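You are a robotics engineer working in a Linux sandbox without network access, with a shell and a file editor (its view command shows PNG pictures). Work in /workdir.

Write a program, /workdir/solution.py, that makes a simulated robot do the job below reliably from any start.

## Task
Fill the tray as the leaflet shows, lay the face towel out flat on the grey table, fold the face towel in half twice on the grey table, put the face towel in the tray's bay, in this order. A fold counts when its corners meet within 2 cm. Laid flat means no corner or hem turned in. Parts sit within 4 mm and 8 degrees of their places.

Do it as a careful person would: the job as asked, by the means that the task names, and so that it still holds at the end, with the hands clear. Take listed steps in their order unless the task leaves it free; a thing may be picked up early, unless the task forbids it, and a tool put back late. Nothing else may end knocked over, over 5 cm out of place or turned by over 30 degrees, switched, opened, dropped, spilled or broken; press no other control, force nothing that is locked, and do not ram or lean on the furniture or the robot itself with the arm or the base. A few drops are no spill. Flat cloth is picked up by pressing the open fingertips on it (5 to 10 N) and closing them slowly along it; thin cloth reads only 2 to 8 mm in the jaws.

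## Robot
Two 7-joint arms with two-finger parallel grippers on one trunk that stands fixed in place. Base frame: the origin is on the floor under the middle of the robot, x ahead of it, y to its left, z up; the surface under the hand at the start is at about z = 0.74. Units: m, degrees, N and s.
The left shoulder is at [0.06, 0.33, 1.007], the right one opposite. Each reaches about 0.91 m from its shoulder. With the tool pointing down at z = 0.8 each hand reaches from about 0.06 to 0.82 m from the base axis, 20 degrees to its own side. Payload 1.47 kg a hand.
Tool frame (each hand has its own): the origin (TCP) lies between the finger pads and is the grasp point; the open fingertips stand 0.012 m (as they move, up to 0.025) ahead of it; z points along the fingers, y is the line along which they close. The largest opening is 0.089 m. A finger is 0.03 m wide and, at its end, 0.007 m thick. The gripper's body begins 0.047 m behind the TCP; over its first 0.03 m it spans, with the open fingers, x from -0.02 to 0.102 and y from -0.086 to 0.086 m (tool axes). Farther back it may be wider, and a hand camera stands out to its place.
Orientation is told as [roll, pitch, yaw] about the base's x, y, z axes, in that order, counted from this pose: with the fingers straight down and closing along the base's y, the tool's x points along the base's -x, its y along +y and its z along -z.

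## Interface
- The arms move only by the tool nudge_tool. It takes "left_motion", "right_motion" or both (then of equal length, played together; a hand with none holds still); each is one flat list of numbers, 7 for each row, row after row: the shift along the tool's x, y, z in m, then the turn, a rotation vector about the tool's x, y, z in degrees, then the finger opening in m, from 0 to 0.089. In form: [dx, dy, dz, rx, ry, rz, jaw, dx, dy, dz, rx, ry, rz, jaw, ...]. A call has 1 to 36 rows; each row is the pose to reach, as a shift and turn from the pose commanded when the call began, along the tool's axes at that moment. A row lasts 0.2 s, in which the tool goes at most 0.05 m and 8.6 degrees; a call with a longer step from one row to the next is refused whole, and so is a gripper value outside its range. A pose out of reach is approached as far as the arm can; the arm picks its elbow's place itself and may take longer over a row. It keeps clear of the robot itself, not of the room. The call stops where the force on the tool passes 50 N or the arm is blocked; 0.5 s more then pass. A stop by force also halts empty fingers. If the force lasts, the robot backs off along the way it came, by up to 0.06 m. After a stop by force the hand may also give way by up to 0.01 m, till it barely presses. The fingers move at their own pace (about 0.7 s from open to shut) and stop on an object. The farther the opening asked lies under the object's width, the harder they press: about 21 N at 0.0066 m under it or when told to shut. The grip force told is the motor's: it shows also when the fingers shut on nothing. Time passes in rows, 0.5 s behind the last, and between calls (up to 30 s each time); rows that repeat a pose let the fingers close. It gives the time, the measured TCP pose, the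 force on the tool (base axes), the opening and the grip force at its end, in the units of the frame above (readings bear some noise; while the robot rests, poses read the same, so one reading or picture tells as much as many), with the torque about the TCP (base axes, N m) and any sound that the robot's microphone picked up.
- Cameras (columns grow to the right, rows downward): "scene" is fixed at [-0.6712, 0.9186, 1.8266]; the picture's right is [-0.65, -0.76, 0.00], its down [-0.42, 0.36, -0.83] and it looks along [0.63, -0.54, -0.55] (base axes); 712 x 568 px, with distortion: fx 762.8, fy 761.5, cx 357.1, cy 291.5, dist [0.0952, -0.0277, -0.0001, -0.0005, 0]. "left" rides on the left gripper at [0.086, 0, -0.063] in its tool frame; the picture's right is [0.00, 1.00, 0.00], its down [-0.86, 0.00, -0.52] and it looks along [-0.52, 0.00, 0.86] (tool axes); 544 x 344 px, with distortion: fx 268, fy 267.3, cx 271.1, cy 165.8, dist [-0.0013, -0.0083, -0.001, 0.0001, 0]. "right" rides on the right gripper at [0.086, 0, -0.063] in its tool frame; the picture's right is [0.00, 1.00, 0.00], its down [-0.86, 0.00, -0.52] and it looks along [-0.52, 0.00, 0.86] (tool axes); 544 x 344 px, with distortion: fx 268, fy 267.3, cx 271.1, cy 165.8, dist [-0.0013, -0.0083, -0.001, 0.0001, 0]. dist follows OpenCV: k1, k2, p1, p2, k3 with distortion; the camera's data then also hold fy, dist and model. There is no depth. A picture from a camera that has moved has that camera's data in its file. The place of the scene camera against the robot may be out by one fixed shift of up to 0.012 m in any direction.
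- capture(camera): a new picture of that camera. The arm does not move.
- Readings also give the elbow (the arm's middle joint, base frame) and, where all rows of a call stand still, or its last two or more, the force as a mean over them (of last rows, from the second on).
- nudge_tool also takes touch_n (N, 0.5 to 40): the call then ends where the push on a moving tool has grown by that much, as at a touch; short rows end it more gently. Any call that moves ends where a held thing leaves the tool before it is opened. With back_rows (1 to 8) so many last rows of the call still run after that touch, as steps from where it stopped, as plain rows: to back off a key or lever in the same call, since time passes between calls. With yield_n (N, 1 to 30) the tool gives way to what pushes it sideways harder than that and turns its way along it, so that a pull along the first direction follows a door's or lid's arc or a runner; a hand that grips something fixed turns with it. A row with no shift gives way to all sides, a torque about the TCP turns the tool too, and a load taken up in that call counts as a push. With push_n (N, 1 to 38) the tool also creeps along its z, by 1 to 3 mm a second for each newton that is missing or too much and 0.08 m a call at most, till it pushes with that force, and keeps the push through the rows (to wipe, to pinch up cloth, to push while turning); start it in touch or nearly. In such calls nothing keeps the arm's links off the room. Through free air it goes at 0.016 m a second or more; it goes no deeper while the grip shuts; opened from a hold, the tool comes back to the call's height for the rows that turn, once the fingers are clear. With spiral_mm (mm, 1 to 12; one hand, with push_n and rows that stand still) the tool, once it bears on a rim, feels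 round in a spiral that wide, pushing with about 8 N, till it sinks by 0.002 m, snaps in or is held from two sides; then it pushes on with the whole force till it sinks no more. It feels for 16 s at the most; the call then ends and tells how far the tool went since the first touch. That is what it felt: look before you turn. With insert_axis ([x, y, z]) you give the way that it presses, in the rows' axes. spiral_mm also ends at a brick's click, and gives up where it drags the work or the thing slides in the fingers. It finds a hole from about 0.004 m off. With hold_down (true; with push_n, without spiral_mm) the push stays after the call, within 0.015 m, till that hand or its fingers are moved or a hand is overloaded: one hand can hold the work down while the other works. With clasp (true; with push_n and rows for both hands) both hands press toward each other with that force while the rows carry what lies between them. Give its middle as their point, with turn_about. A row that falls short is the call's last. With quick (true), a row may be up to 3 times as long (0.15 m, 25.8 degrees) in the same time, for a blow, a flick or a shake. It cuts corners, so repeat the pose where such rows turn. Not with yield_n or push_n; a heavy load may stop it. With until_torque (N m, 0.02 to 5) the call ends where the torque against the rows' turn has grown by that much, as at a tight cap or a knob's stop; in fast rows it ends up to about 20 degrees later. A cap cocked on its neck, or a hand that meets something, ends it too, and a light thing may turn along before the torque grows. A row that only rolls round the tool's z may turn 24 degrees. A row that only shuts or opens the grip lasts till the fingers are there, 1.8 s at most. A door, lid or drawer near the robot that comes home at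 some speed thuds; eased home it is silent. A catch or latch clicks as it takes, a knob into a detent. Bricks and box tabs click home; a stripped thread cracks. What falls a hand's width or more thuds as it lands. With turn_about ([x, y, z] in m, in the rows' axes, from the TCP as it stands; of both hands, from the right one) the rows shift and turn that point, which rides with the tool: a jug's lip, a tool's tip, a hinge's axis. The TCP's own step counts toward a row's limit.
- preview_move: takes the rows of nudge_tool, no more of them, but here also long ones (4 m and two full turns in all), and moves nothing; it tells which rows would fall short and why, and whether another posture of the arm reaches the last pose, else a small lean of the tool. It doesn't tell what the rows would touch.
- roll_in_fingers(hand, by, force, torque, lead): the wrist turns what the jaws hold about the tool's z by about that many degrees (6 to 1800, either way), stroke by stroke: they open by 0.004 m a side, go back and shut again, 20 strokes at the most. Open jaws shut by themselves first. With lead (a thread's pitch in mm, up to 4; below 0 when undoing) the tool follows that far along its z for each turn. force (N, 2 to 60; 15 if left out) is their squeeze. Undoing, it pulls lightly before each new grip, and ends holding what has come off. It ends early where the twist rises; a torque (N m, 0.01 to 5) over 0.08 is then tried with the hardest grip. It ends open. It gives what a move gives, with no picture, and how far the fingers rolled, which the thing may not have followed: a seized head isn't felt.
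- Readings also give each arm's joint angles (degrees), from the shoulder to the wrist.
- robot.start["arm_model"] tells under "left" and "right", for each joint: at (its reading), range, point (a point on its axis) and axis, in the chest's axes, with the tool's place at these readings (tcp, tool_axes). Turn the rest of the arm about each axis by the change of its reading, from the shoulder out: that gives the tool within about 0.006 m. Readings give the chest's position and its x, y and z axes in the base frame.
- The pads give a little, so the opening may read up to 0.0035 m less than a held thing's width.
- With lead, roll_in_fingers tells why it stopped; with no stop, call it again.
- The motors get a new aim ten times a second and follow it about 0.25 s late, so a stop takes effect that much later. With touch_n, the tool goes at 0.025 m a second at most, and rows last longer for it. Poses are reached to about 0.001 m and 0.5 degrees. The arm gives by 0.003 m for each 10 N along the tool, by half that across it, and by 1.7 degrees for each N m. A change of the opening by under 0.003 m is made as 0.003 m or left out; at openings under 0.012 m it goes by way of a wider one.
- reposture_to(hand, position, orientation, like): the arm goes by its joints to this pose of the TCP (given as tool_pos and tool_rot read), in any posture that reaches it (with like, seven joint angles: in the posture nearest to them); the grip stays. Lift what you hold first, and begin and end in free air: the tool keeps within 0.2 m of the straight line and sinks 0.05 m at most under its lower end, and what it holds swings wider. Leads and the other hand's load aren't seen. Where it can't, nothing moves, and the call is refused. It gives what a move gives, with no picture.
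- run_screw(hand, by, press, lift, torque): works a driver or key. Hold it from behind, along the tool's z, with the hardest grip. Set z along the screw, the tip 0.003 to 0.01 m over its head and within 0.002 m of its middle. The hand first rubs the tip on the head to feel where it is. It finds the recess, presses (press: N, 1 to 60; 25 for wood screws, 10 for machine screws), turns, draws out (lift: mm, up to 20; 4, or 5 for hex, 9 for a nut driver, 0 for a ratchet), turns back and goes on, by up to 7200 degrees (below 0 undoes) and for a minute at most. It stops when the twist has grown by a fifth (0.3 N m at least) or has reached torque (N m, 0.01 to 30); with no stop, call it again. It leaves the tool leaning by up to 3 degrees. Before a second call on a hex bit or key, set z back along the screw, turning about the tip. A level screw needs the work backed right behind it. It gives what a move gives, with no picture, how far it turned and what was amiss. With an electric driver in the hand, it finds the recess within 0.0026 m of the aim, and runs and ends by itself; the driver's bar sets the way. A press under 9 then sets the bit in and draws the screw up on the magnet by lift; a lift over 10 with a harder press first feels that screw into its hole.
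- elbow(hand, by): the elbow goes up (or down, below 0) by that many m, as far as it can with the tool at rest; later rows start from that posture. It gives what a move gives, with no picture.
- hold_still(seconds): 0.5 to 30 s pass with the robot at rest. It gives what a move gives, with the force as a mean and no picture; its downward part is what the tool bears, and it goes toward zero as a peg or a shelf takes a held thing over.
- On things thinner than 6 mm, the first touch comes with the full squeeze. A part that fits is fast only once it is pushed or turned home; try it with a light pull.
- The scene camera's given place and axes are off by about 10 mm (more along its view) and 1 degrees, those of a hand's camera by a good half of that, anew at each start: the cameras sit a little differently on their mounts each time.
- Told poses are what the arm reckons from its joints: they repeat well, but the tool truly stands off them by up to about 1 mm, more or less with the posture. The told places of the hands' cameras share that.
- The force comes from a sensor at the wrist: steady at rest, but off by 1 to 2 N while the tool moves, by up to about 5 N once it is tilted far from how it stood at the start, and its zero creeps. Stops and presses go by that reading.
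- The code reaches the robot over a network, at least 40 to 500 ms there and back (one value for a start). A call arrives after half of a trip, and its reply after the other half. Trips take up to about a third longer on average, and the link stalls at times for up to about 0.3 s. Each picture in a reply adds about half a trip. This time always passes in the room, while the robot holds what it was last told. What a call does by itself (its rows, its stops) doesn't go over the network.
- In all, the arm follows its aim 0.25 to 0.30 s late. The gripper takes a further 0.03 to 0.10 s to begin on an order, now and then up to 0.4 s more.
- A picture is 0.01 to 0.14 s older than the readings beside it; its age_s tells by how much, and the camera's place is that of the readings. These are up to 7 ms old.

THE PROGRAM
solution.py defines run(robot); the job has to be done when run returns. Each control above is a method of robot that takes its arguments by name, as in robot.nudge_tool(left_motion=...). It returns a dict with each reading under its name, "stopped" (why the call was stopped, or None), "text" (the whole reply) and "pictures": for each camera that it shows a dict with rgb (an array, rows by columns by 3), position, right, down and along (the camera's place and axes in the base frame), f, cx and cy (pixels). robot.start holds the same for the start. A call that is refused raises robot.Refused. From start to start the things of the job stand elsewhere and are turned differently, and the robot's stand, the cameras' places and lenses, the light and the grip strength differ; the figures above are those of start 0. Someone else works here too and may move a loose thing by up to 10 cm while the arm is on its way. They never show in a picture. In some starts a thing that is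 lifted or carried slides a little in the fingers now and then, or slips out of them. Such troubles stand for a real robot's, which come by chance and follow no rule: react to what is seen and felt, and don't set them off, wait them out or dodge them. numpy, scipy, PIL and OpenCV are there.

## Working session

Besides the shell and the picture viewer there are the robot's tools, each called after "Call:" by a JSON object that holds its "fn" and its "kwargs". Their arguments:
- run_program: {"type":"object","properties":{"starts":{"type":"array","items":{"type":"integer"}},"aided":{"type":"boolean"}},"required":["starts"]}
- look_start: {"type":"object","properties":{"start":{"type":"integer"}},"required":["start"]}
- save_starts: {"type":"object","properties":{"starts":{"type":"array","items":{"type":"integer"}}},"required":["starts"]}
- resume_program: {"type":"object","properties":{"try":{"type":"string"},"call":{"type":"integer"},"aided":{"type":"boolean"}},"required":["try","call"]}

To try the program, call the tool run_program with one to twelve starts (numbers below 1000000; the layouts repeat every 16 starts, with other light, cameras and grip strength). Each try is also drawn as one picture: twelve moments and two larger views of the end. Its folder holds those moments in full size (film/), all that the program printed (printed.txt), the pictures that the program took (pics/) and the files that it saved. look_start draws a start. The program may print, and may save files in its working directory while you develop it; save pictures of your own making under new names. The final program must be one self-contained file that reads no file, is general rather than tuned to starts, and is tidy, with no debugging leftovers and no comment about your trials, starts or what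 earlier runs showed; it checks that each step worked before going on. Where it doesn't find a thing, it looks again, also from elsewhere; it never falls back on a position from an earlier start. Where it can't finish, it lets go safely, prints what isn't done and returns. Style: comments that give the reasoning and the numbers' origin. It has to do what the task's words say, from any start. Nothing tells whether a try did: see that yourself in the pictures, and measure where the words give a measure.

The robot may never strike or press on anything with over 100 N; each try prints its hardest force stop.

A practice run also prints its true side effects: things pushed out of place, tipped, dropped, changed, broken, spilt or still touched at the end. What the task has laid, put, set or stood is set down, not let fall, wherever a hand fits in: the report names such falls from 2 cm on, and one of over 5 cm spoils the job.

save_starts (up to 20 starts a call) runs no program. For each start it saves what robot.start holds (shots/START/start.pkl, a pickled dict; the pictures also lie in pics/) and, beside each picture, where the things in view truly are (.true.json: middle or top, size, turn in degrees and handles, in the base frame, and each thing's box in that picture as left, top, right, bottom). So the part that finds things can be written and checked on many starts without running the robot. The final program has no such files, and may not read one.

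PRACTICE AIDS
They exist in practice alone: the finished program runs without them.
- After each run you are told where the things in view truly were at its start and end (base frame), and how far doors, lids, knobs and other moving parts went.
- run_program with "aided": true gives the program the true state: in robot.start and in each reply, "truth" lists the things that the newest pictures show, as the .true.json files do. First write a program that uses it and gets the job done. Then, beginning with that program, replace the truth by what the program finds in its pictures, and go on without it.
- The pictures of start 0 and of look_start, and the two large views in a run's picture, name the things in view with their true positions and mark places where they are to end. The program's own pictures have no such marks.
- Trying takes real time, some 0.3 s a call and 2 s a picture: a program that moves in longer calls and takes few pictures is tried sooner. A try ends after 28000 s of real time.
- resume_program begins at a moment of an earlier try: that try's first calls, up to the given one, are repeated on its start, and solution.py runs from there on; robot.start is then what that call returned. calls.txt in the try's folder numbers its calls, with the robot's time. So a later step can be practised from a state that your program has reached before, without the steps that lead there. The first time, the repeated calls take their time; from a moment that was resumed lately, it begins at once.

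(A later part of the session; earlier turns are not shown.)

```bash
cd /workdir; cat src/70_towel.py src/80_fold.py
```

```text
# ---------------------------------------------------------------------------------------
# Handling the towel
# ---------------------------------------------------------------------------------------

AHEAD, LEFTWARD = np.eye(3)[:2]
INWARD = {"left": -LEFTWARD, "right": LEFTWARD}

# How a hand takes cloth: the inner finger comes down on it at point, the outer one beside it.
# inward runs from the outer finger to the inner one.
Nip = namedtuple("Nip", "point inward yaw jaw roll")


class Towel:
    """Looking at the towel, taking hold of it and letting it go."""

    def __init__(self, room):
        self.room, self.arms = room, room.arms
        self.place = np.array([room.edge + 0.2, room.tray.y + 0.33, TABLE])   # where to look first

    def views(self, target, distance, shifts):
        """Views of the left hand, all turned alike so that they match well."""
        first = self.room.vantage("left", target + np.r_[shifts[0], 0.0], distance)
        self.room.travel({"left": first, "right": self.room.parking("right")})
        views = [self.arms.look("left")]
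        for shift in shifts[1:]:
            self.arms.go({"left": first._replace(tip=first.tip + np.r_[np.subtract(shift, shifts[0]), 0.0])})
            views.append(self.arms.look("left"))
        return views

    def look(self, distance=0.34):
        """The towel from around its middle. The shifts also look past the fingers."""
        for attempt in range(6):
            shifts = np.array([[0.03, 0.05], [-0.08, 0.0], [0.03, -0.05]]) * distance / 0.34
            cloth = Cloth(self.views(self.place, distance, shifts), self.place)
            if cloth.outline is None:         # look farther along the table, then over the tray
                self.place = self.place + LEFTWARD * (0.2, -0.45, 0.25)[attempt % 3]
                continue
            off, self.place = span(cloth.middle - self.place), at_height(cloth.middle, TABLE)
            if off < 0.07:
                return cloth
        raise Unfinished("the towel was not found")

    def poised(self, hand, nip):
        """The pose in which a nip's fingers meet the cloth, or None if it is out of reach.
        The roll lowers the outer finger. A lean for reach goes about the closing line, so that
        both fingertips still touch, and the hand moves over to bring their low ends to the nip."""
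        for pitch in sorted(range(-30, 31, 3), key=abs):
            axes = leaned(facing(nip.yaw, nip.roll, bearing(nip.inward)), pitch, nip.yaw)
            across = axes[:, 1] * np.sign(axes[:, 1] @ nip.inward)
            over = heading(nip.yaw) * np.clip(pitch / 15, -1, 1) * 0.008
            pose = Pose(nip.point + over - across * nip.jaw / 2, axes, nip.jaw)
            if in_reach(hand, pose) and in_reach(hand, raised(pose, 0.11)):
                return pose
        return None

    def clear(self, pose):
        """Whether the hand has room to come down at a pose, as far as the fingers may sink."""
        low = pose._replace(tip=at_height(pose.tip, TABLE + TRAY_FLOOR))
        return min(self.room.gap(*hand_balls(raised(low, h))) for h in (0.0, 0.03, 0.06)) > 0.003

    def pinch(self, hand, nip):
        """From above the nip: presses the fingertips down and shuts them while the hand shifts
        so that the inner finger stays. The outer one scoops the edge up, and the cloth beyond
        does not move. Tells whether the jaws hold cloth."""
        pose = self.poised(hand, nip)
        self.arms.go({hand: raised(pose, 0.02)}, step=0.025)
        self.arms.go({hand: pose._replace(tip=at_height(pose.tip, TABLE - 0.008))}, step=0.005, touch_n=3.0)
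        here = self.arms.pose(hand)
        tcp = [opened(here, jaw) for jaw in np.r_[np.linspace(nip.jaw, 0.004, 7)[1:], 0.0, 0.0]]
        rows = [p._replace(tip=p.tip + nip.inward * (nip.jaw - max(p.jaw, 0.004)) / 2) for p in tcp]
        self.arms.play({hand: rows}, push_n=7.0)   # the middle of the 5 to 10 N that cloth needs
        self.arms.shut[hand] = True
        log('  pinch', hand, 'touch %.4f end %.4f w %.4f' % (here.tip[2] - TABLE, self.arms.pose(hand).tip[2] - TABLE, self.arms.width(hand)), devtowel(self.arms, hand))  #DEV
        return self.holds(hand)

    def holds(self, hand):
        return self.arms.shut[hand] and self.arms.width(hand) > 0.0012   # cloth reads 2 mm or more

    def take(self, nips):
        """Brings hands over their nips and pinches one after the other."""
        self.room.travel({hand: at_least(self.poised(hand, nip), OVER_ALL) for hand, nip in nips.items()})
        return all(self.pinch(hand, nip) for hand, nip in nips.items())

    def carry(self, ways, step=0.025, **options):
        """Moves hands that hold cloth through ways of (tip, axes). Tells if they still hold it."""
        ways = {hand: [reaching(hand, tip, axes, 0.0) for tip, axes in way] for hand, way in ways.items()}
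        self.arms.go(ways, step, 6.0, **options)
        return all(self.holds(hand) for hand in ways)

    def let_go(self, hands, away):
        """Opens the jaws and lifts them, a little toward the side where the held edge belongs."""
        for hand in hands:
            self.arms.shut[hand] = False
        self.arms.play({hand: [opened(self.arms.pose(hand), 0.04)] * 2 for hand in hands})
        ways = {}
        for hand in hands:
            here = self.arms.pose(hand)
            ways[hand] = [at_least(here._replace(tip=here.tip + away * 0.02), z) for z in (TABLE + 0.05, OVER_ALL)]
            ways[hand] = [reaching(hand, *pose) for pose in ways[hand]]
        self.arms.go(ways, step=0.02)

    def trail(self, hand):
        """Hangs the towel from one hand, which undoes its crumples, and draws it out along
        the table toward the tray. It hangs 0.42 long at most: its diagonal."""
        end = np.array([self.room.edge + 0.19, self.room.tray.y + TRAY_HALF[1] + 0.065, TABLE])
        here, axes = self.arms.pose(hand), facing(180)
        if self.carry({hand: [(at_least(here, TABLE + 0.12).tip, here.axes), (end + [0, 0.45, 0.44], axes)]}, 0.03):
            self.carry({hand: [(end + [0, 0.07, 0.045], axes), (end + UP * 0.012, axes)]})
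        self.let_go([hand], -LEFTWARD)
        self.place = end + LEFTWARD * 0.18


class Spreader(Towel):
    """Lays the towel flat. Hung between two points of its hem, a sheet falls into two plain
    layers, and then its corners show. Hung between two neighbouring corners, it falls into one."""

    SLANT = 20.0                              # the fingers point inward, as the cloth pulls them

    def nips(self, hand, vertex):
        """The ways to pinch a vertex, each after its cost. 28 mm in, a corner is wider than
        the finger. Closing along the line that halves it, and upright, holds best."""
        found = []
        for askew in (0, -18, 18, -35, 35):
            inward = heading(bearing(vertex.inward) + askew)
            for by in (90, -90):
                nip = Nip(vertex.point + vertex.inward * 0.028, inward, bearing(inward) + by, 0.05, 6.0)
                pose = self.poised(hand, nip)
                if (pose and twist_ok(hand, pose, 30) and (nip.point - inward * nip.jaw)[0] > self.room.edge
                        and self.clear(pose)):
                    found.append(((pose.axes[2, 0] / 0.6) ** 2 + (askew / 120) ** 2, nip))
        return found

    def hoist(self, nips):
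        """The ways (tip, axes) from two nips to where the towel hangs across the table."""
        left, right = (nips[hand].point for hand in HANDS)
        line, width = bearing(left - right), max(span(left - right) - 0.015, 0.19)
        first = level(left + right) / 2
        last = np.array([self.room.edge + 0.2, self.room.tray.y + TRAY_HALF[1] + 0.25, 0.0])
        ways = {hand: [] for hand in HANDS}
        for f, height in ((0.0, 0.07), (0.15, 0.18), (0.4, 0.28), (0.7, 0.34), (1.0, 0.35)):
            now = line + f * wrap(90 - line)
            for hand, side in zip(HANDS, (0, 180)):
                # The jaws come to close across the line between the hands, by the least turn.
                yaw = nips[hand].yaw + f * wrap(90 - line) - f * wrap(2 * (nips[hand].yaw - line)) / 2
                tip = first + f * (last - first) + heading(now + side) * width / 2
                ways[hand].append((at_height(tip, TABLE + height),
                                   facing(yaw, self.SLANT * min(1, 0.5 + f), now + side + 180)))
        return ways

    def best_pair(self, vertices):
        """The best two vertices to lift: their score, their nips, and whether both are corners."""
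        options = [(-9.0, None, False)]
        easy = {hand: [(v, *option) for v in vertices for option in self.nips(hand, v)] for hand in HANDS}
        for one, left_cost, left in easy["left"]:
            for other, right_cost, right in easy["right"]:
                apart, line = span(one.point - other.point), bearing(one.point - other.point)
                # Corners over a side apart are opposite ones: they leave the other two in one place.
                score = (one.corner + other.corner - left_cost - right_cost
                         - (wrap(line - 90) / 180) ** 2 - 4 * max(0.0, SIDE - 0.02 - apart)
                         - max(0.0, apart - SIDE - 0.02) * (1 + 14 * one.corner * other.corner))
                if apart > 0.17 and abs(wrap(line - 90)) < 110 and score > -0.5:
                    options.append((score, {"left": left, "right": right}, min(one.corner, other.corner) > 0.6))
        options.sort(key=lambda option: -option[0])
        return next(option for option in options if option[1] is None or self.workable(option[1]))

    def workable(self, nips):
        poses = {hand: [self.poised(hand, nips[hand])] + [reaching(hand, *w, 0.0) for w in way]
                 for hand, way in self.hoist(nips).items()}
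        for hand in HANDS:
            twists = [wrist_twist(hand, pose) for pose in poses[hand]]
            if not all(twist_ok(hand, p, 30) for p in poses[hand]) or np.abs(np.diff(twists)).max() > 120:
                return False
        return min(map(hands_gap, poses["left"], poses["right"])) > 0.015

    def spread(self, nips, corners):
        """Lifts the towel by two nips, pulls it taut and lays it down toward the robot."""
        ways = self.hoist(nips)
        axes = {hand: ways[hand][-1][1] for hand in HANDS}
        middle = (ways["left"][-1][0] + ways["right"][-1][0]) / 2

        def both(points, width):
            return {hand: [(p - INWARD[hand] * width / 2, axes[hand]) for p in points] for hand in HANDS}

        def apart():
            return span(self.arms.pose("left").tip - self.arms.pose("right").tip)

        if not (self.take(nips) and self.carry(ways) and self.carry(both([middle], 0.42), 0.002, touch_n=3.0)):
            return self.give_up()
        width = apart() - 0.006
        log('  stretched', rnd(apart()), rnd(self.arms.force('left'), 1), rnd(self.arms.force('right'), 1), [self.arms.width(h) for h in HANDS], devtowel(self.arms, 'left'))  #DEV
        # A hem needs no room beside it; under other lines the cloth may be wider than they are.
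        y = self.room.tray.y + TRAY_HALF[1] + (0.22 if corners and width < SIDE else 0.27)
        depth = self.room.depth(y - 0.17, y + 0.17)
        near = max(self.room.edge + (0.075 if corners else 0.11), min(0.36, depth - 0.315))
        far = min(depth - 0.015, near + 0.34)
        # The lower hem touches at a height of 0.28. Coming in flat there makes it trail behind.
        way = np.array([[far, y, middle[2]], [far, y, TABLE + 0.295], [far - 0.06, y, TABLE + 0.26],
                        [near + 0.04, y, TABLE + 0.035], [near, y, TABLE + 0.012]])
        if not self.carry(both(way, width), 0.02):
            return self.give_up()
        self.let_go(HANDS, -AHEAD)
        self.place = np.array([near + 0.13, y, TABLE])

    def give_up(self):
        """A nip has missed or slipped: a hand that still has the towel aloft lays it down."""
        log('  GIVE UP', [self.arms.width(h) for h in HANDS])  #DEV
        holding = [hand for hand in HANDS if self.holds(hand)]
        if holding and self.arms.pose(holding[0]).tip[2] > TABLE + 0.03:
            free = OTHER[holding[0]]
            self.let_go([free], -INWARD[free])
            self.room.park(free)
            self.trail(holding[0])
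        else:
            self.let_go(HANDS, np.zeros(3))

    def run(self):
        """Gives the corners of the flat towel."""
        spreads = 2                           # a heap is drawn out first
        for _ in range(16):
            cloth = self.look()
            corners = cloth.flat()
            devcloth(cloth, cloth.vertices)  #DEV
            if corners is not None:
                return corners
            score, nips, both = self.best_pair(cloth.vertices)
            log('pair %.2f' % score, nips and {h: (rnd(n.point), round(n.yaw)) for h, n in nips.items()})  #DEV
            if nips and (both or cloth.share > 0.9 or spreads < 2):
                self.spread(nips, both)
                spreads += 1
                continue
            spreads = 0
            score, nip = best_of([(-9.0, None)] + [
                (v.corner + 2 * span(v.point - cloth.middle) - cost - 1e-3 * abs(wrap(nip.yaw - 180)), nip)
                for v in cloth.vertices for cost, nip in self.nips("left", v)])
            if nip is None:
                raise Unfinished("the towel lies out of reach")
            log('trail %.2f' % score, rnd(nip.point), round(nip.yaw))  #DEV
            if self.take({"left": nip}):
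                self.trail("left")
            else:
                self.give_up()
        raise Unfinished("the towel could not be laid flat")


class Folder(Towel):
    """Folds the flat towel's near half over its far half, then the right half over the left."""

    def arc(self, hand, end, lean=0.0):
        """The way (tip, axes) over to an end. It stays inside the circle round the crease and
        comes in flat, so the half that lies is never pulled and the other is never slack."""
        here, way = self.arms.pose(hand), []
        for f, rise in ((0.03, 0.03), (0.12, 0.06), (0.3, 0.08), (0.5, 0.08), (0.7, 0.05),
                        (0.85, 0.018), (0.92, 0.006), (1.0, 0.0)):
            tip = at_height(here.tip + f * (end - here.tip), end[2] + rise)
            way.append((tip, facing(yaw_and_swing(here.axes)[0], lean * min(1, f / 0.7), bearing(here.tip - end))))
        return way

    def leave(self, hands, onward, jaw):
        """Opens only the leading finger, so that the held edge falls onward."""
        rows = {}
        for hand in hands:
            here, width = self.arms.pose(hand), self.arms.width(hand)
            rows[hand] = [Pose(here.tip + onward * (j - width) / 2, here.axes, j)
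                          for j in np.r_[np.linspace(width, jaw, 6)[1:], jaw]]
            self.arms.shut[hand] = False
        self.arms.play(rows)
        self.arms.go({hand: [reaching(hand, *raised(rows[hand][-1], h)) for h in (0.02, 0.1)] for hand in hands}, step=0.015)

    def slip_off(self, hands, onward, jaw):
        rows, outs = {}, {}
        for hand in hands:
            here, width = self.arms.pose(hand), self.arms.width(hand)
            across = here.axes[:, 1] * np.sign(here.axes[:, 1] @ -onward)
            rows[hand] = [Pose(here.tip + across * (j - width) / 2, here.axes, j) for j in np.linspace(width, jaw, 5)[1:]]
            last = rows[hand][-1]
            outs[hand] = [last._replace(tip=last.tip + onward * 0.035 + UP * 0.003), last._replace(tip=last.tip + onward * 0.06 + UP * 0.1)]
            self.arms.shut[hand] = False
        self.arms.play(rows)
        self.arms.go(outs, step=0.012)

    def first(self, flat):
        near_right, far_right, far_left, near_left = flat
        ahead, leftward = unit(far_left + far_right - near_left - near_right), unit(far_left - far_right)
        nips, ends, depth = {}, {}, P.get('depth1', 0.024)
        for hand, near, far, side in (("left", near_left, far_left, -1), ("right", near_right, far_right, 1)):
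            nips[hand] = Nip(near + ahead * depth + leftward * side * 0.018, ahead, bearing(ahead) - 90 * side, depth + 0.018, 6.0)
            ends[hand] = at_height(far - ahead * (depth + P.get('short1', -0.009) - side * P.get('rot', 0.003))
                                   + leftward * (side * 0.018 + P.get('shift', 0.008)), TABLE + P.get('low1', 0.015))
        if not self.take(nips):
            return False
        if not self.carry({hand: self.arc(hand, ends[hand]) for hand in HANDS}, 0.015):
            return False
        layers('  end1', 1)  #DEV
        rec(stage='end1', tips=[self.arms.pose(h) [:2] for h in HANDS], ends=ends)  #DEV
        self.leave(HANDS, ahead, 0.045)
        self.place = flat.mean(0) + ahead * SIDE / 4
        return True

    def ridge(self, poses, push=7.0):
        self.room.travel({h: at_least(p, OVER_ALL) for h, p in poses.items()})
        self.arms.go({h: raised(p, 0.02) for h, p in poses.items()}, step=0.025)
        for h, p in poses.items():
            self.arms.go({h: raised(p, -0.03)}, step=0.005, touch_n=2.0)
        self.arms.play({h: [opened(self.arms.pose(h), j) for j in np.r_[np.linspace(p.jaw, 0.004, 8)[1:], 0, 0]] for h, p in poses.items()}, push_n=push)
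        for h in poses:
            self.arms.shut[h] = True
        log('  ridge', [self.arms.width(h) for h in poses])  #DEV
        return all(self.holds(h) for h in poses)

    def mountain(self, flat):
        near_right, far_right, far_left, near_left = flat
        ahead, leftward = unit(far_left + far_right - near_left - near_right), unit(far_left - far_right)
        middles = {"left": (near_left + far_left) / 2 - leftward * 0.02, "right": (near_right + far_right) / 2 + leftward * 0.02}
        yaws = {"left": -90, "right": 90}
        if not self.ridge({h: reaching(h, middles[h], facing(bearing(ahead) + yaws[h]), P.get('jaw1', 0.05)) for h in HANDS}):
            return False
        width = span(middles["left"] - middles["right"])
        end = np.array([max(self.room.edge + 0.12, 0.41), self.room.tray.y + TRAY_HALF[1] + 0.215, TABLE])
        self.place = end + AHEAD * 0.07
        drag, way = 0.01, -AHEAD + LEFTWARD * P.get('oblique', 0.0)
        steps = ((0.135 + drag, 0.17, 0.0), (0.135 + drag, 0.15, 0.0), (0.11 + drag, 0.12, 0.2), (0.065 + drag, 0.08, 0.6), (0.015 + drag, 0.03, 1.0), (0.0, 0.016, 1.0))
        ways = {h: [(at_height(self.arms.pose(h).tip, TABLE + 0.17), self.arms.pose(h).axes)] +
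                [(end - INWARD[h] * width / 2 - way * back + UP * z, facing(yaws[h], 45 * f, 0)) for back, z, f in steps] for h in HANDS}
        if not self.carry({h: w[:2] for h, w in ways.items()}, 0.02):
            return False
        layers('  hang', 1)  #DEV
        if not self.carry({h: w[2:] for h, w in ways.items()}, 0.012):
            return False
        self.slip_off(HANDS, -AHEAD, 0.045)
        return True

    def second(self, half):
        near_right, far_right, far_left, near_left = half
        leftward = unit(far_left - far_right)
        ahead, depth = np.cross(leftward, UP), P.get('depth2', 0.036)
        start = far_right - ahead * P.get('ex', 0.04)
        nip = Nip(start + leftward * depth + UP * LAYER, leftward, bearing(ahead) + 180, depth + 0.02, 10.0)
        if not self.take({"left": nip}):
            return False
        end = start + leftward * (SIDE - depth - P.get('short2', -0.014)) + ahead * P.get('skew2', 0.0)
        if not self.carry({"left": self.arc("left", at_height(end, TABLE + P.get('low2', 0.024)), P.get('lean2', 50))}, 0.015):
            return False
        layers('  end2')  #DEV
        rec(stage='end2', tips=[self.arms.pose('left')[:2]], ends=end)  #DEV
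        self.arms.look('left')  #DEV
        self.slip_off(["left"], leftward, 0.035)
        self.place = half.mean(0) + leftward * SIDE / 4
        return True

    def move(self, quarter, side, goal, onward):
        """Takes the twice folded towel by a side and lays its middle at a goal."""
        first, last = quarter[side], quarter[(side + 1) % 4]
        inward, depth = np.cross(UP, unit(last - first)), P.get('depth3', 0.042)
        point = first + (last - first) * P.get('at3', 0.5) + inward * depth
        spin = wrap(bearing(onward) - bearing(-inward))
        options = []
        for by in (90, -90):
            nip = Nip(at_height(point, TABLE + 3.5 * LAYER), inward, bearing(inward) + by, depth + 0.022, 12.0)
            pose = self.poised("left", nip)
            end = goal + turn(UP * spin) @ level(point - quarter.mean(0))
            if pose:
                twists = np.array([wrist_twist("left", pose), wrist_twist("left", Pose(end, facing(nip.yaw + spin), 0))])
                options.append((-np.abs(twists - 180).max() - 100 * (self.room.gap(*hand_balls(Pose(end + UP * 0.028, facing(nip.yaw + spin), 0.03))) < 0.005), nip))
        nip = best_of(options)[1]
        if not self.take({"left": nip}):
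            return False
        here = self.arms.pose("left")
        end = end + onward * 0.01
        steps = ((0.0, 0.028), (0.01, 0.034), (0.035, 0.07), (0.07, 0.11), (0.10, 0.135), (0.105, 0.175))
        way = [(at_height(here.tip, TABLE + z) + inward * back, here.axes if z < 0.05 else facing(nip.yaw)) for back, z in steps[1:]]
        way += [(end - onward * back + UP * z, facing(nip.yaw + spin)) for back, z in steps[::-1]]
        if not self.carry({"left": way[:5]}, 0.015) or not self.carry({"left": way[5:6]}, 0.025):
            return False
        layers('  hang')  #DEV
        self.arms.look('left')  #DEV
        if not self.carry({"left": way[6:]}, 0.012):
            return False
        self.leave(["left"], onward, 0.055)
        self.place = goal
        return spin

    def peel(self, point, across):
        self.ridge({"left": reaching("left", at_height(point, TABLE + 0.02), facing(across + 90), 0.03)}, 5.0)
        self.trail("left")
```

```bash
cd /workdir; cat dev/hooks.py dev/g4.py dev/g5.py dev/build.sh dev/sum1.sh dev/looks.py dev/stagepics.py dev/mock.py tmp/dry.py
```

```text
# ======== development hooks (not part of the final program) ========
import os, pickle, time, re
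LOG = open('log.txt', 'w')
_m = re.search(r'start(\d+)', os.getcwd()); START = int(_m.group(1)) if _m else 0
DEV = {'n': 0, 'truth': None, 'arms': None}
def rnd(a, n=3): return np.round(np.asarray(a, float), n).tolist()
def log(*a):
    t = DEV['arms'].now['t'] if DEV['arms'] else 0
    print('[%d %.0fs]' % (DEV['n'], t), *a, file=LOG, flush=True)
def truth():
    t = DEV['truth']
    return None if t is None else {x['name']: x for x in (t['things'] if isinstance(t, dict) else t)}
_call, _go = Arms.call, Arms.go
def call(self, control, **k):
    DEV['arms'] = self
    try:
        r = _call(self, control, **k)
    except Exception as e:
        log('REFUSED', control, e); raise
    DEV['n'] += 1
    if 'truth' in r: DEV['truth'] = r['truth']
    if control!='capture': print(DEV['n'],r['left_joint angles'],r['right_joint angles'],r['left_tool_pos'],r['right_tool_pos'],file=open('joints.txt','a'))
    for h in HANDS:
        e = r.get(h + '_elbow')
        if e is not None and control != 'capture' and e[2] < .92: log('LOW ELBOW', h, e, r[h + '_joint angles'])
    if r.get('stopped') and 'as was asked' not in r['stopped']: log('STOP', r['stopped'][:150])
    for l in r['text'].split('\n'):
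        if 'out of reach' in l or 'sound' in l.lower() or 'heard' in l.lower(): log('TEXT', l[:220], self.now['left_joint angles'] if l.startswith('left') else self.now['right_joint angles'])
    if control == 'capture':
        h = k['camera']; p = dict(r['pictures'][h]); p['truth'] = truth(); p['hand'] = h
        if h != 'scene': p['mount'] = self.mount[h].copy(); p['pose'] = tuple(self.pose(h))
        pickle.dump(p, open('p%03d_%s.pkl' % (DEV['n'], h), 'wb'))
    return r
Arms.call = call

TN=dict(zip([p.name for p in PARTS],['small soap dish','round guest soap','foot soak jar','lip balm stick','body oil bottle','bath foam bottle']))
def devpart(arms,what,part,foot,share,*more):
    T=truth(); t=T.get(TN[part.name]) if T else None
    log(what,part.name,rnd(foot),'share %.2f'%share,'' if t is None else 'true-est %s tilt %s'%(rnd((np.array(t['centre'])-UP*part.height/2-foot)*1e3,1),t.get('tilt')),*more)

def true_corners():
    T=truth(); t=T and T.get('face towel'); return None if not t else np.array(t['own_corners'])
def devtowel(arms,hand):
    C=true_corners()
    if C is None: return ''
    d=C-arms.pose(hand).tip; k=np.argmin(np.linalg.norm(d,axis=1)); return 'corner%d %s'%(k,rnd(d[k]*1e3,0))
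def devcloth(cloth,vertices=()):
    C=true_corners(); DEV['look']=DEV.get('look',0)+1
    log('LOOK',DEV['look'],'share %.2f'%cloth.share,'' if C is None else ('open',truth()['face towel']['lies_open'],'sides',rnd(np.linalg.norm(C-np.roll(C,1,0),axis=1))))
    v=cloth.views[1]; g=plan_grid(cloth.middle[:2]-.24,cloth.middle[:2]+.24,.0012,TABLE+.003)[::-1,::-1]
    ims=[np.stack([w.at(w.masked(w.rgb[...,k]),g) for k in (2,1,0)],-1) for w in cloth.views]
    im=ims[1]
    for o in (ims[0],ims[2]): im=np.where(np.isnan(im),o,im)
    im=np.ascontiguousarray(np.clip(np.nan_to_num(im)*130,0,255).astype(np.uint8)); px=lambda p:(int((g[0,0,1]-p[1])/.0012),int((g[0,0,0]-p[0])/.0012))
    cv2.polylines(im,[np.array([px(p) for p in cloth.outline[::3]])],True,(0,255,0),1)
    for i,x in enumerate(vertices):
        cv2.line(im,px(x.point),px(x.point+x.inward*.028),(255,255,255),1); cv2.putText(im,'%.2f'%x.corner,tuple(np.array(px(x.point-x.inward*.018))+[-14,4]),0,.42,(0,0,0),1,cv2.LINE_AA)
        print(START,DEV['look'],rnd(cloth.notes[i],1),round(x.corner,2),None if C is None else round(1e3*min(span(c-x.point) for c in C)),file=open('vertices.txt','a'))
    for c in ([] if C is None else C): cv2.circle(im,px(c),4,(0,255,255),1)
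    cv2.putText(im,'%d/%d %.2f'%(START,DEV['look'],cloth.share),(3,392),0,.6,(0,255,255),2); cv2.imwrite('look%02d.png'%DEV['look'],im)

def restore(robot,folder):
    import glob,ast
    a=Arms(robot); DEV['truth']=robot.start.get('truth'); DEV['arms']=a; room=Room(a)
    for h in HANDS: a.mount[h][:]=pickle.load(open(sorted(glob.glob('/workdir/runs/%s/p*_%s.pkl'%(folder,h)))[-1],'rb'))['mount']
    m=re.search(r'tray (\[.*?\]) edge (\S+) leaflet (\[.*?\])',open('/workdir/runs/%s/log.txt'%folder).read())
    room.tray=Spot(*ast.literal_eval(m[1])); room.edge=float(m[2]); room.leaflet=Spot(*ast.literal_eval(m[3]))
    return a,room
def counter():
    f='/workdir/tmp/counter'; n=int(open(f).read()); open(f,'w').write(str(n+1)); return n
P={}
def name_corners(flat):
    C=true_corners()
    if C is not None: DEV['order']=[int(np.argmin([span(c-f) for c in C])) for f in flat]; DEV['flat']=C[DEV['order']]
def layers(tag,n=2):
    C=true_corners()
    if C is None or 'order' not in DEV: return
    nr,fr,fl,nl=C[DEV['order']]; mm=lambda v:[int(round(x*1e3)) for x in v]
    if n==1: log(tag,'R',mm(nr-fr),'L',mm(nl-fl))
    else:
        S=[fl,nl,nr,fr] if not P.get('M') else [nl,fl,fr,nr]; R=turn(UP*DEV.get('spin',0)); log(tag,*sum([['L%d'%(k+1),mm((S[k]-S[0])@R)] for k in (1,2,3)],[]),'max %d'%(1e3*max(span(p-q) for p in S for q in S)))
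REC=[]
def rec(**k):
    C=true_corners(); k.update(start=START,n=DEV['n'],P=dict(P),spin=DEV.get('spin',0),true=None if C is None or 'order' not in DEV else C[DEV['order']],order=DEV.get('order')); REC.append(k); pickle.dump(REC,open('rec.pkl','wb'))
_look=Spreader.look
def look(self,*a):
    if self.arms.now['t']>P.get('cap',640) and 'CAP' in globals(): raise Unfinished('time cap')
    return _look(self,*a)
Spreader.look=look
ARCS=[((.03,.03),(.12,.06),(.3,.08),(.5,.08),(.7,.05),(.85,.018),(.92,.006),(1,0)),
      ((.03,.03),(.12,.06),(.3,.085),(.5,.09),(.7,.068),(.85,.035),(.94,.014),(1,0)),
      ((.03,.03),(.12,.06),(.3,.09),(.5,.10),(.7,.085),(.85,.055),(.94,.026),(1,0)),
      ((.03,.03),(.12,.06),(.3,.095),(.5,.115),(.7,.105),(.85,.075),(.95,.04),(1,0))]
def way_of(start,end,yaw,lean,arc,up=0.0):
    return [(at_height(start+f*(end-start),end[2]+r*(1+up)),facing(yaw,lean*min(1,f/.7),bearing(start-end))) for f,r in ARCS[arc]]
def TC(): return true_corners()[DEV['order']]
mm=lambda v:np.round(np.asarray(v)*1e3).astype(int).tolist()
def trials(F,tag,hands,bottom,top,onward,endof,lean,arcs,up=0.0):
    a=F.arms; yaw={h:yaw_and_swing(a.pose(h).axes)[0] for h in hands}
    for i,arc in enumerate(arcs):
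        B0=TC(); st={h:a.pose(h).tip for h in hands}; ends={h:endof(h,B0[bottom[h]]) for h in hands}
        W={h:way_of(st[h],ends[h],yaw[h],lean,arc,up) for h in hands}; out=[]
        for part in (slice(0,4),slice(4,5),slice(5,6),slice(6,8)):
            if not F.carry({h:W[h][part] for h in hands},.018): return False
            out.append([mm((TC()[bottom[h]]-B0[bottom[h]])@onward) for h in hands])
        log(tag,'try',i,'arc',arc,'drag',out,'hem-hand',[mm((TC()[bottom[h]]-a.pose(h).tip)@onward) for h in hands])
        if i==len(arcs)-1: return True
        back={h:way_of(st[h]-onward*.01,ends[h],yaw[h],lean,1,up)[-2::-2]+[(at_height(st[h]-onward*.012,TABLE+.012),facing(yaw[h]))] for h in hands}
        if not F.carry(back,.025): return False
def rolling(F,hand,point,inward,yaw,jaw,rise):
    a=F.arms
    def pose(j,pitch,z0):
        roll=np.degrees(np.arcsin(min(rise/max(j,1e-3),.68)))
        axes=leaned(facing(yaw,roll,bearing(inward)),pitch,yaw); across=axes[:,1]*np.sign(axes[:,1]@inward)
        tip=point-across*max(j,.01)/2; tip[2]=z0+(max(j,.01)/2+.007)*np.sin(np.radians(roll))
        return Pose(tip,axes,j)
    pitch=next(p for p in sorted(range(-24,25,3),key=abs) if all(in_reach(hand,raised(pose(j,p,TABLE),h)) for j in (jaw,.01) for h in (0,.11)))
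    p0=pose(jaw,pitch,TABLE); F.room.travel({hand:at_least(p0,OVER_ALL)}); a.go({hand:raised(p0,.025)},step=.025)
    a.go({hand:raised(p0,-.006)},step=.005,touch_n=5.0); z0=TABLE+a.pose(hand).tip[2]-p0.tip[2]; log('  rolling touch',mm(z0-TABLE),'pitch',pitch,rnd(a.force(hand),1))
    z0=min(z0,TABLE+.001+.015*abs(np.sin(np.radians(pitch))))
    js=[j for j in (.055,.048,.042,.036,.031,.027,.024,.021,.019,.016,.012) if j<jaw]
    a.play({hand:[pose(j,pitch,z0) for j in js]}); log('  rolled',rnd(a.force(hand),1),a.width(hand))
    a.grip(hand,.01); log('  gripped',a.width(hand),rnd(a.force(hand),1)); layers('  pinched'); a.look(hand)
    return F.holds(hand)
def drag_in(F,q,var):
    a=F.arms; room=F.room; first,last=q[0],q[1]; inward=np.cross(UP,unit(last-first)); depth=var['depth']
    point=(first+last)/2+inward*depth; yaw=bearing(inward)+90
    if var['rolling']:
        if not rolling(F,'left',point,inward,yaw,depth+.02,.013): return False
    elif not F.take({'left':Nip(at_height(point,TABLE+3.5*LAYER),inward,yaw,depth+.022,12.)}): return False
    layers('  pinched')
    here=a.pose('left').tip; goal=room.tray.world([BAY_U-.005,0,0]); end=goal-LEFTWARD*(.078-depth); wall=room.tray.y+TRAY_HALF[1]; h=var['high']; lean=var['lean']
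    pts=[(here-inward*.01,.03,yaw),(np.array([end[0]+.02,here[1]-.07,0]),.035,yaw-20),(np.array([end[0]-.005,wall+.085,0]),h,175),(np.array([end[0],wall-.02,0]),h,180),(np.array([end[0],wall-.08,0]),.04,180),(end,.024,180)]
    W=[(at_height(p,TABLE+z),facing(y,lean,y-90)) for p,z,y in pts]
    if not F.carry({'left':W[:3]},.012): return False
    layers('  before wall'); a.look('left')
    if not F.carry({'left':W[3:]},.012): return False
    layers('  in bay'); DEV['spin']=90-bearing(inward)
    F.slip_off(['left'],-LEFTWARD,.04) if lean>20 else F.leave(['left'],-LEFTWARD,.055)
    F.place=goal; return True
def corner_in(F,q,var):
    a=F.arms; room=F.room; inward=unit(level(q.mean(0)-q[2])); depth=var['depth']; point=q[2]+inward*depth; yaw=bearing(inward)-90
    if not rolling(F,'left',point,inward,yaw,depth+.018,.013): return False
    here=a.pose('left').tip; out=heading(135); goal=room.tray.world([BAY_U,-.005,0]); end=goal+out*(.106-depth+.005); yaw2=225
    W=[(at_height(here+inward*.01,TABLE+.05),facing(yaw,35,bearing(inward))),(at_height(here+inward*.08,TABLE+.15),facing(yaw,10,bearing(inward))),(at_height(here+inward*.12,TABLE+.23),facing(yaw)),(at_height(end-out*.175,TABLE+.24),facing(yaw2))]
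    if not F.carry({'left':W},.02): return False
    layers('  hang'); a.look('left')
    W=[(at_height(end-out*b,TABLE+z),facing(yaw2,l,-45)) for b,z,l in ((.175,.19,0),(.14,.165,5),(.08,.11,20),(.025,.045,33),(0,.02,33))]
    if not F.carry({'left':W},.012): return False
    DEV['spin']=-45-bearing(inward); layers('  in bay')
    F.slip_off(['left'],out,.035); F.place=goal; return True
def fold1(F,flat,arcs):
    nr,fr,fl,nl=flat; ahead,left=unit(fl+fr-nl-nr),unit(fl-fr); d=.024; side={'left':-1,'right':1}
    if not F.take({h:Nip(n+ahead*d+left*side[h]*.018,ahead,bearing(ahead)-90*side[h],d+.018,6.) for h,n in (('left',nl),('right',nr))}): return False
    if not trials(F,'F1',HANDS,{'left':2,'right':1},None,ahead,lambda h,b:at_height(b-ahead*(d+P['short1'])+left*(side[h]*.018+.003),TABLE+.015),P['lean1'],arcs,.15): return False
    layers('  end1',1); T=[F.arms.pose(h).tip for h in HANDS]
    F.slip_off(HANDS,ahead,.035) if P['lean1'] else F.leave(HANDS,ahead,.045)
    log('  landed',mm((TC()[3]-T[0])@ahead),mm((TC()[0]-T[1])@ahead),'hem',mm((TC()[2]-T[0])@ahead),mm((TC()[1]-T[1])@ahead))
    F.place=flat.mean(0)+ahead*SIDE/4; return True
def fold2(F,half,arcs):
    nr,fr,fl,nl=half; left=unit(fl-fr); ahead=np.cross(left,UP); d=.036; start=fr-ahead*.04
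    if not F.take({'left':Nip(start+left*d+UP*LAYER,left,bearing(ahead)+180,d+.02,10.)}): return False
    if not trials(F,'F2',['left'],{'left':2},None,left,lambda h,b:at_height(b-ahead*.04-left*(d+P['short2']),TABLE+.024),50,arcs): return False
    T=F.arms.pose('left').tip; F.slip_off(['left'],left,.035); log('  landed L4',mm((TC()[1]-T)@left),'L3',mm((TC()[0]-T)@left),'L1',mm((TC()[2]-T)@left))
    F.place=half.mean(0)+left*SIDE/4; return True
PLAN=[1,2,3,4,5,6,7,8,9,10,11,12]
def run(robot):
    a=Arms(robot); DEV['truth']=robot.start.get('truth'); room=Room(a); room.survey(); S=Spreader(room); F=Folder(room); k=START//16-13
    P.update(cap=330,short1=-.004,short2=-.010,lean1=0); var=[dict(T=1,rolling=0,depth=.042,high=.055,lean=12),dict(T=2,depth=.042),dict(T=1,rolling=1,depth=.04,high=.055,lean=35)][k%3]
    try:
        flat=S.run(); name_corners(flat); log('CYCLE',P,var); r=k//3
        if not fold1(F,flat,[(r+j)%3 for j in range(3)]): return log('FAIL1')
        c=F.look(.26); devcloth(c); layers('FOLD1',1); half,stray=c.quadrangle(); rec(stage=1,quad=half,stray=stray)
        if not fold2(F,half,[(k+j)%4 for j in range(4)]): return log('FAIL2')
        c=F.look(.22); devcloth(c); layers('FOLD2'); q,stray=c.quadrangle(); rec(stage=2,quad=q,stray=stray)
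        if not (drag_in if var['T']==1 else corner_in)(F,q,var): return log('FAIL3')
        c=F.look(.22); devcloth(c); layers('STOW'); q,stray=c.quadrangle(); rec(stage=3,quad=q,stray=stray)
    except Unfinished as e: log('UNFINISHED',e)
CAP=1
def TC(): return true_corners()[DEV['order']]
mm=lambda v:np.round(np.asarray(v)*1e3).astype(int).tolist()
def rolling(F,hand,point,inward,yaw,jaw,rise):
    a=F.arms
    def pose(j,pitch,z0):
        roll=np.degrees(np.arcsin(min(rise/max(j,1e-3),.68)))
        axes=leaned(facing(yaw,roll,bearing(inward)),pitch,yaw); across=axes[:,1]*np.sign(axes[:,1]@inward)
        tip=point-across*max(j,.01)/2; tip[2]=z0+(max(j,.01)/2+.007)*np.sin(np.radians(roll))
        return Pose(tip,axes,j)
    pitch=next(p for p in sorted(range(-24,25,3),key=abs) if all(in_reach(hand,raised(pose(j,p,TABLE),h)) for j in (jaw,.01) for h in (0,.11)))
    p0=pose(jaw,pitch,TABLE); F.room.travel({hand:at_least(p0,OVER_ALL)}); a.go({hand:raised(p0,.025)},step=.025)
    a.go({hand:raised(p0,-.006)},step=.005,touch_n=5.0); z0=TABLE+a.pose(hand).tip[2]-p0.tip[2]; log('  rolling touch',mm(z0-TABLE),'pitch',pitch,rnd(a.force(hand),1))
    z0=min(z0,TABLE+.001+.015*abs(np.sin(np.radians(pitch))))
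    js=[j for j in (.055,.048,.042,.036,.031,.027,.024,.021,.019,.016,.012) if j<jaw]
    a.play({hand:[pose(j,pitch,z0) for j in js]}); log('  rolled',rnd(a.force(hand),1),a.width(hand))
    a.grip(hand,.01); log('  gripped',a.width(hand),rnd(a.force(hand),1)); layers('  pinched'); a.look(hand)
    return F.holds(hand)
def drag_in(F,q,v,hand='left'):
    a=F.arms; room=F.room; first,last=q[0],q[1]; inward=np.cross(UP,unit(last-first)); depth=v['depth']
    point=(first+last)/2+inward*depth; yaw=bearing(inward)+90
    if not F.take({hand:Nip(at_height(point,TABLE+3.5*LAYER),inward,yaw,depth+.022,12.)}): return False
    layers('  pinched')
    here=a.pose(hand).tip; goal=room.tray.world([BAY_U-.005,0,0]); end=goal-LEFTWARD*(.088-depth); wall=room.tray.y+TRAY_HALF[1]
    l=v['lean']; h=v['high']
    pts=[(here-inward*.01,.03,yaw,l/2),(np.array([end[0]+.02,here[1]-.07,0]),.035,yaw-20,l),(np.array([end[0]-.005,wall+.085,0]),h,175,l),(np.array([end[0],wall-.04,0]),h,180,l),(np.array([end[0],wall-.09,0]),h-.012,180,l),(end,.03,180,l),(end+LEFTWARD*.01,.024,180,0)]
    W=[(at_height(p,TABLE+z),facing(y,l,y-90)) for p,z,y,l in pts]
    for k,part in enumerate((W[:3],W[3:6],W[6:])):
        if not F.carry({hand:part},.012): return False
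        layers('  at %d'%k)
    F.leave([hand],-LEFTWARD,.055)
    layers('  STOW'); log(mm(TC()[2]-goal)); return True
V=[dict(depth=.042,lean=-25,high=.055),dict(depth=.042,lean=-40,high=.055),dict(depth=.042,lean=-33,high=.045),dict(depth=.034,lean=-33,high=.055)]
def run(robot):
    a,room=restore(robot,'030_start324'); F=Folder(room); R=pickle.load(open('/workdir/runs/030_start324/rec.pkl','rb'))[1]; DEV['order']=R['order']; v=V[counter()]
    log(v); layers('begin'); log(drag_in(F,R['quad'],v))
    print(re.sub(r'(?m)^\[.*?\] *','',open('log.txt').read()))
#!/bin/sh
cd /workdir; cat src/*.py dev/hooks.py dev/$1.py > solution.py; python3 -c "import solution" && rm -f log.txt
for d in runs/$1_start*; do echo "$d $(grep -o 'LOOK [0-9]* share [0-9.]*\|^.*] trail\|stretched [0-9.]*\|GIVE UP\|UNFINISHED.*\|] flat\|LOW ELBOW\|REFUSED' $d/log.txt | sed 's/LOOK [0-9]* share //; s/.*] trail/T/; s/stretched /S/' | uniq | tr '\n' ' ') $(tail -1 $d/log.txt | cut -d']' -f1)"; done
import sys,glob,cv2,re
sys.path.insert(0,'/workdir/dev')
from mont import mont
fs=[f for a in sys.argv[3:] for f in sorted(glob.glob('runs/'+a+'/look*.png') if '/' not in a else glob.glob('runs/'+a+'.png'))]
mont([cv2.imread(f) for f in fs],'tmp/m.png',int(sys.argv[1]),float(sys.argv[2]))
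import sys,glob,pickle,cv2,numpy as np
sys.path[:0]=['/workdir','/workdir/dev']
from mont import mont
import solution as S
run,stage=sys.argv[1],int(sys.argv[2]); half=float(sys.argv[3]) if len(sys.argv)>3 else .11
ims=[]
for d in sorted(glob.glob('runs/%s_start*'%run)):
    try: R=[r for r in pickle.load(open(d+'/rec.pkl','rb')) if r['stage']==stage]
    except Exception: continue
    for r in R:
        fs=[f for f in sorted(glob.glob(d+'/p*_left.pkl')) if int(f.split('/p')[-1].split('_')[0])<=r['n']]
        p=pickle.load(open(fs[-int(sys.argv[4]) if len(sys.argv)>4 else -3],'rb')); v=S.View(p,p['mount'],None); m=r['quad'].mean(0)
        g=S.plan_grid(m[:2]-half,m[:2]+half,half/185,S.TABLE+(.016 if stage>1 else .008)+.006*(stage==3))[::-1,::-1]
        im=np.stack([v.at(v.rgb[...,k],g) for k in (2,1,0)],-1); im=np.ascontiguousarray(np.clip(np.nan_to_num(im)*170-30,0,255).astype(np.uint8))
        for k,c in zip((4,3,1,2)[::1],r['true'][[1,0,2,3]]):
            q=v.on_plane(v.project(c),g[0,0,2]); cv2.circle(im,(int((g[0,0,1]-q[1])/half*185),int((g[0,0,0]-q[0])/half*185)),2,[(0,0,255),(0,255,255),(0,255,0),(255,128,0)][k-1],-1)
        cv2.putText(im,d.split('start')[1],(3,360),0,.6,(0,255,255),2); ims.append(im)
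mont(ims,'tmp/m.png',4,1.0)
import numpy as np
from scipy.spatial.transform import Rotation as R
FD=np.diag([-1.,1,-1])
class Mock:
    class Refused(Exception): pass
    def __init__(s):
        s.p={'left':np.array([.43,.15,1.03]),'right':np.array([.47,-.3,1.03])}; s.A={h:FD.copy() for h in s.p}; s.w={h:.089 for h in s.p}; s.t=0; s.start=s.reply()
    def reply(s):
        r={'t':s.t,'stopped':None,'text':''}
        for h in s.p:
            sh=np.array([.06,.33 if h=='left' else -.33]); b=np.degrees(np.arctan2(*(s.p[h][:2]-sh)[::-1])); x=-s.A[h][:,0]; yaw=np.degrees(np.arctan2(x[1],x[0]))
            j=((yaw-b)%360-180)*(1 if h=='left' else -1)
            r.update({h+'_tool_pos':s.p[h].copy(),h+'_tool_rot':R.from_matrix(s.A[h]@FD).as_euler('xyz',degrees=True),h+'_width':s.w[h],h+'_ft_force':[0,0,0],h+'_joint angles':[0,0,0,0,0,0,j]})
        return r
    def nudge_tool(s,**k):
        for h in s.p:
            if h+'_motion' in k:
                rows=np.array(k[h+'_motion']).reshape(-1,7); assert len(rows)<=36; prev=np.zeros(7)
                for r in rows:
                    d=np.linalg.norm(r[:3]-prev[:3]); a=np.degrees((R.from_rotvec(prev[3:6],degrees=True).inv()*R.from_rotvec(r[3:6],degrees=True)).magnitude())
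                    if d>.05 or a>8.6: raise s.Refused('row %.3f %.1f'%(d,a))
                    prev=r
                s.p[h]=s.p[h]+s.A[h]@r[:3]; s.A[h]=s.A[h]@R.from_rotvec(r[3:6],degrees=True).as_matrix(); s.w[h]=max(r[6],.008); n=len(rows)
        s.t+=.2*n+.8; return s.reply()
    def reposture_to(s,hand,position,orientation,like): s.p[hand]=np.array(position); s.A[hand]=R.from_euler('xyz',orientation,degrees=True).as_matrix()@FD; print('reposture'); return s.reply()
import sys; sys.path[:0]=['/workdir','/workdir/dev']
from mock import Mock
import solution as s
from solution import *
s.LOG=sys.stdout
for tray,edge in ((Spot(.445,-.166,0),.25),(Spot(.395,-.066,0),.2),(Spot(.595,-.066,0),.4)):
  a=Arms(Mock()); a.look=lambda h:None; room=Room(a); room.tray=tray; room.edge=edge; F=Folder(room); y=tray.y+.338; x=max(edge+.05,.275)
  flat=np.array([[x,y-.15,.743],[x+.3,y-.15,.743],[x+.3,y+.15,.743],[x,y+.15,.743]]); DEV['truth']=[{'name':'face towel','own_corners':flat}]; name_corners(flat)
  P.update(short1=-.004,short2=-.01,lean1=0)
  print(fold1(F,flat,[0,1,2])); half=flat.copy(); half[[0,3],0]+=.15; print(fold2(F,half,[0,3])); q=half.copy(); q[[0,1],1]+=.15
  for v in [dict(T=1,rolling=0,depth=.042,high=.055,lean=12),dict(T=2,depth=.042),dict(T=1,rolling=1,depth=.04,high=.055,lean=35)]:
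    if v["T"]==1 or edge<.3: print(v,(drag_in if v['T']==1 else corner_in)(F,q,v))
```

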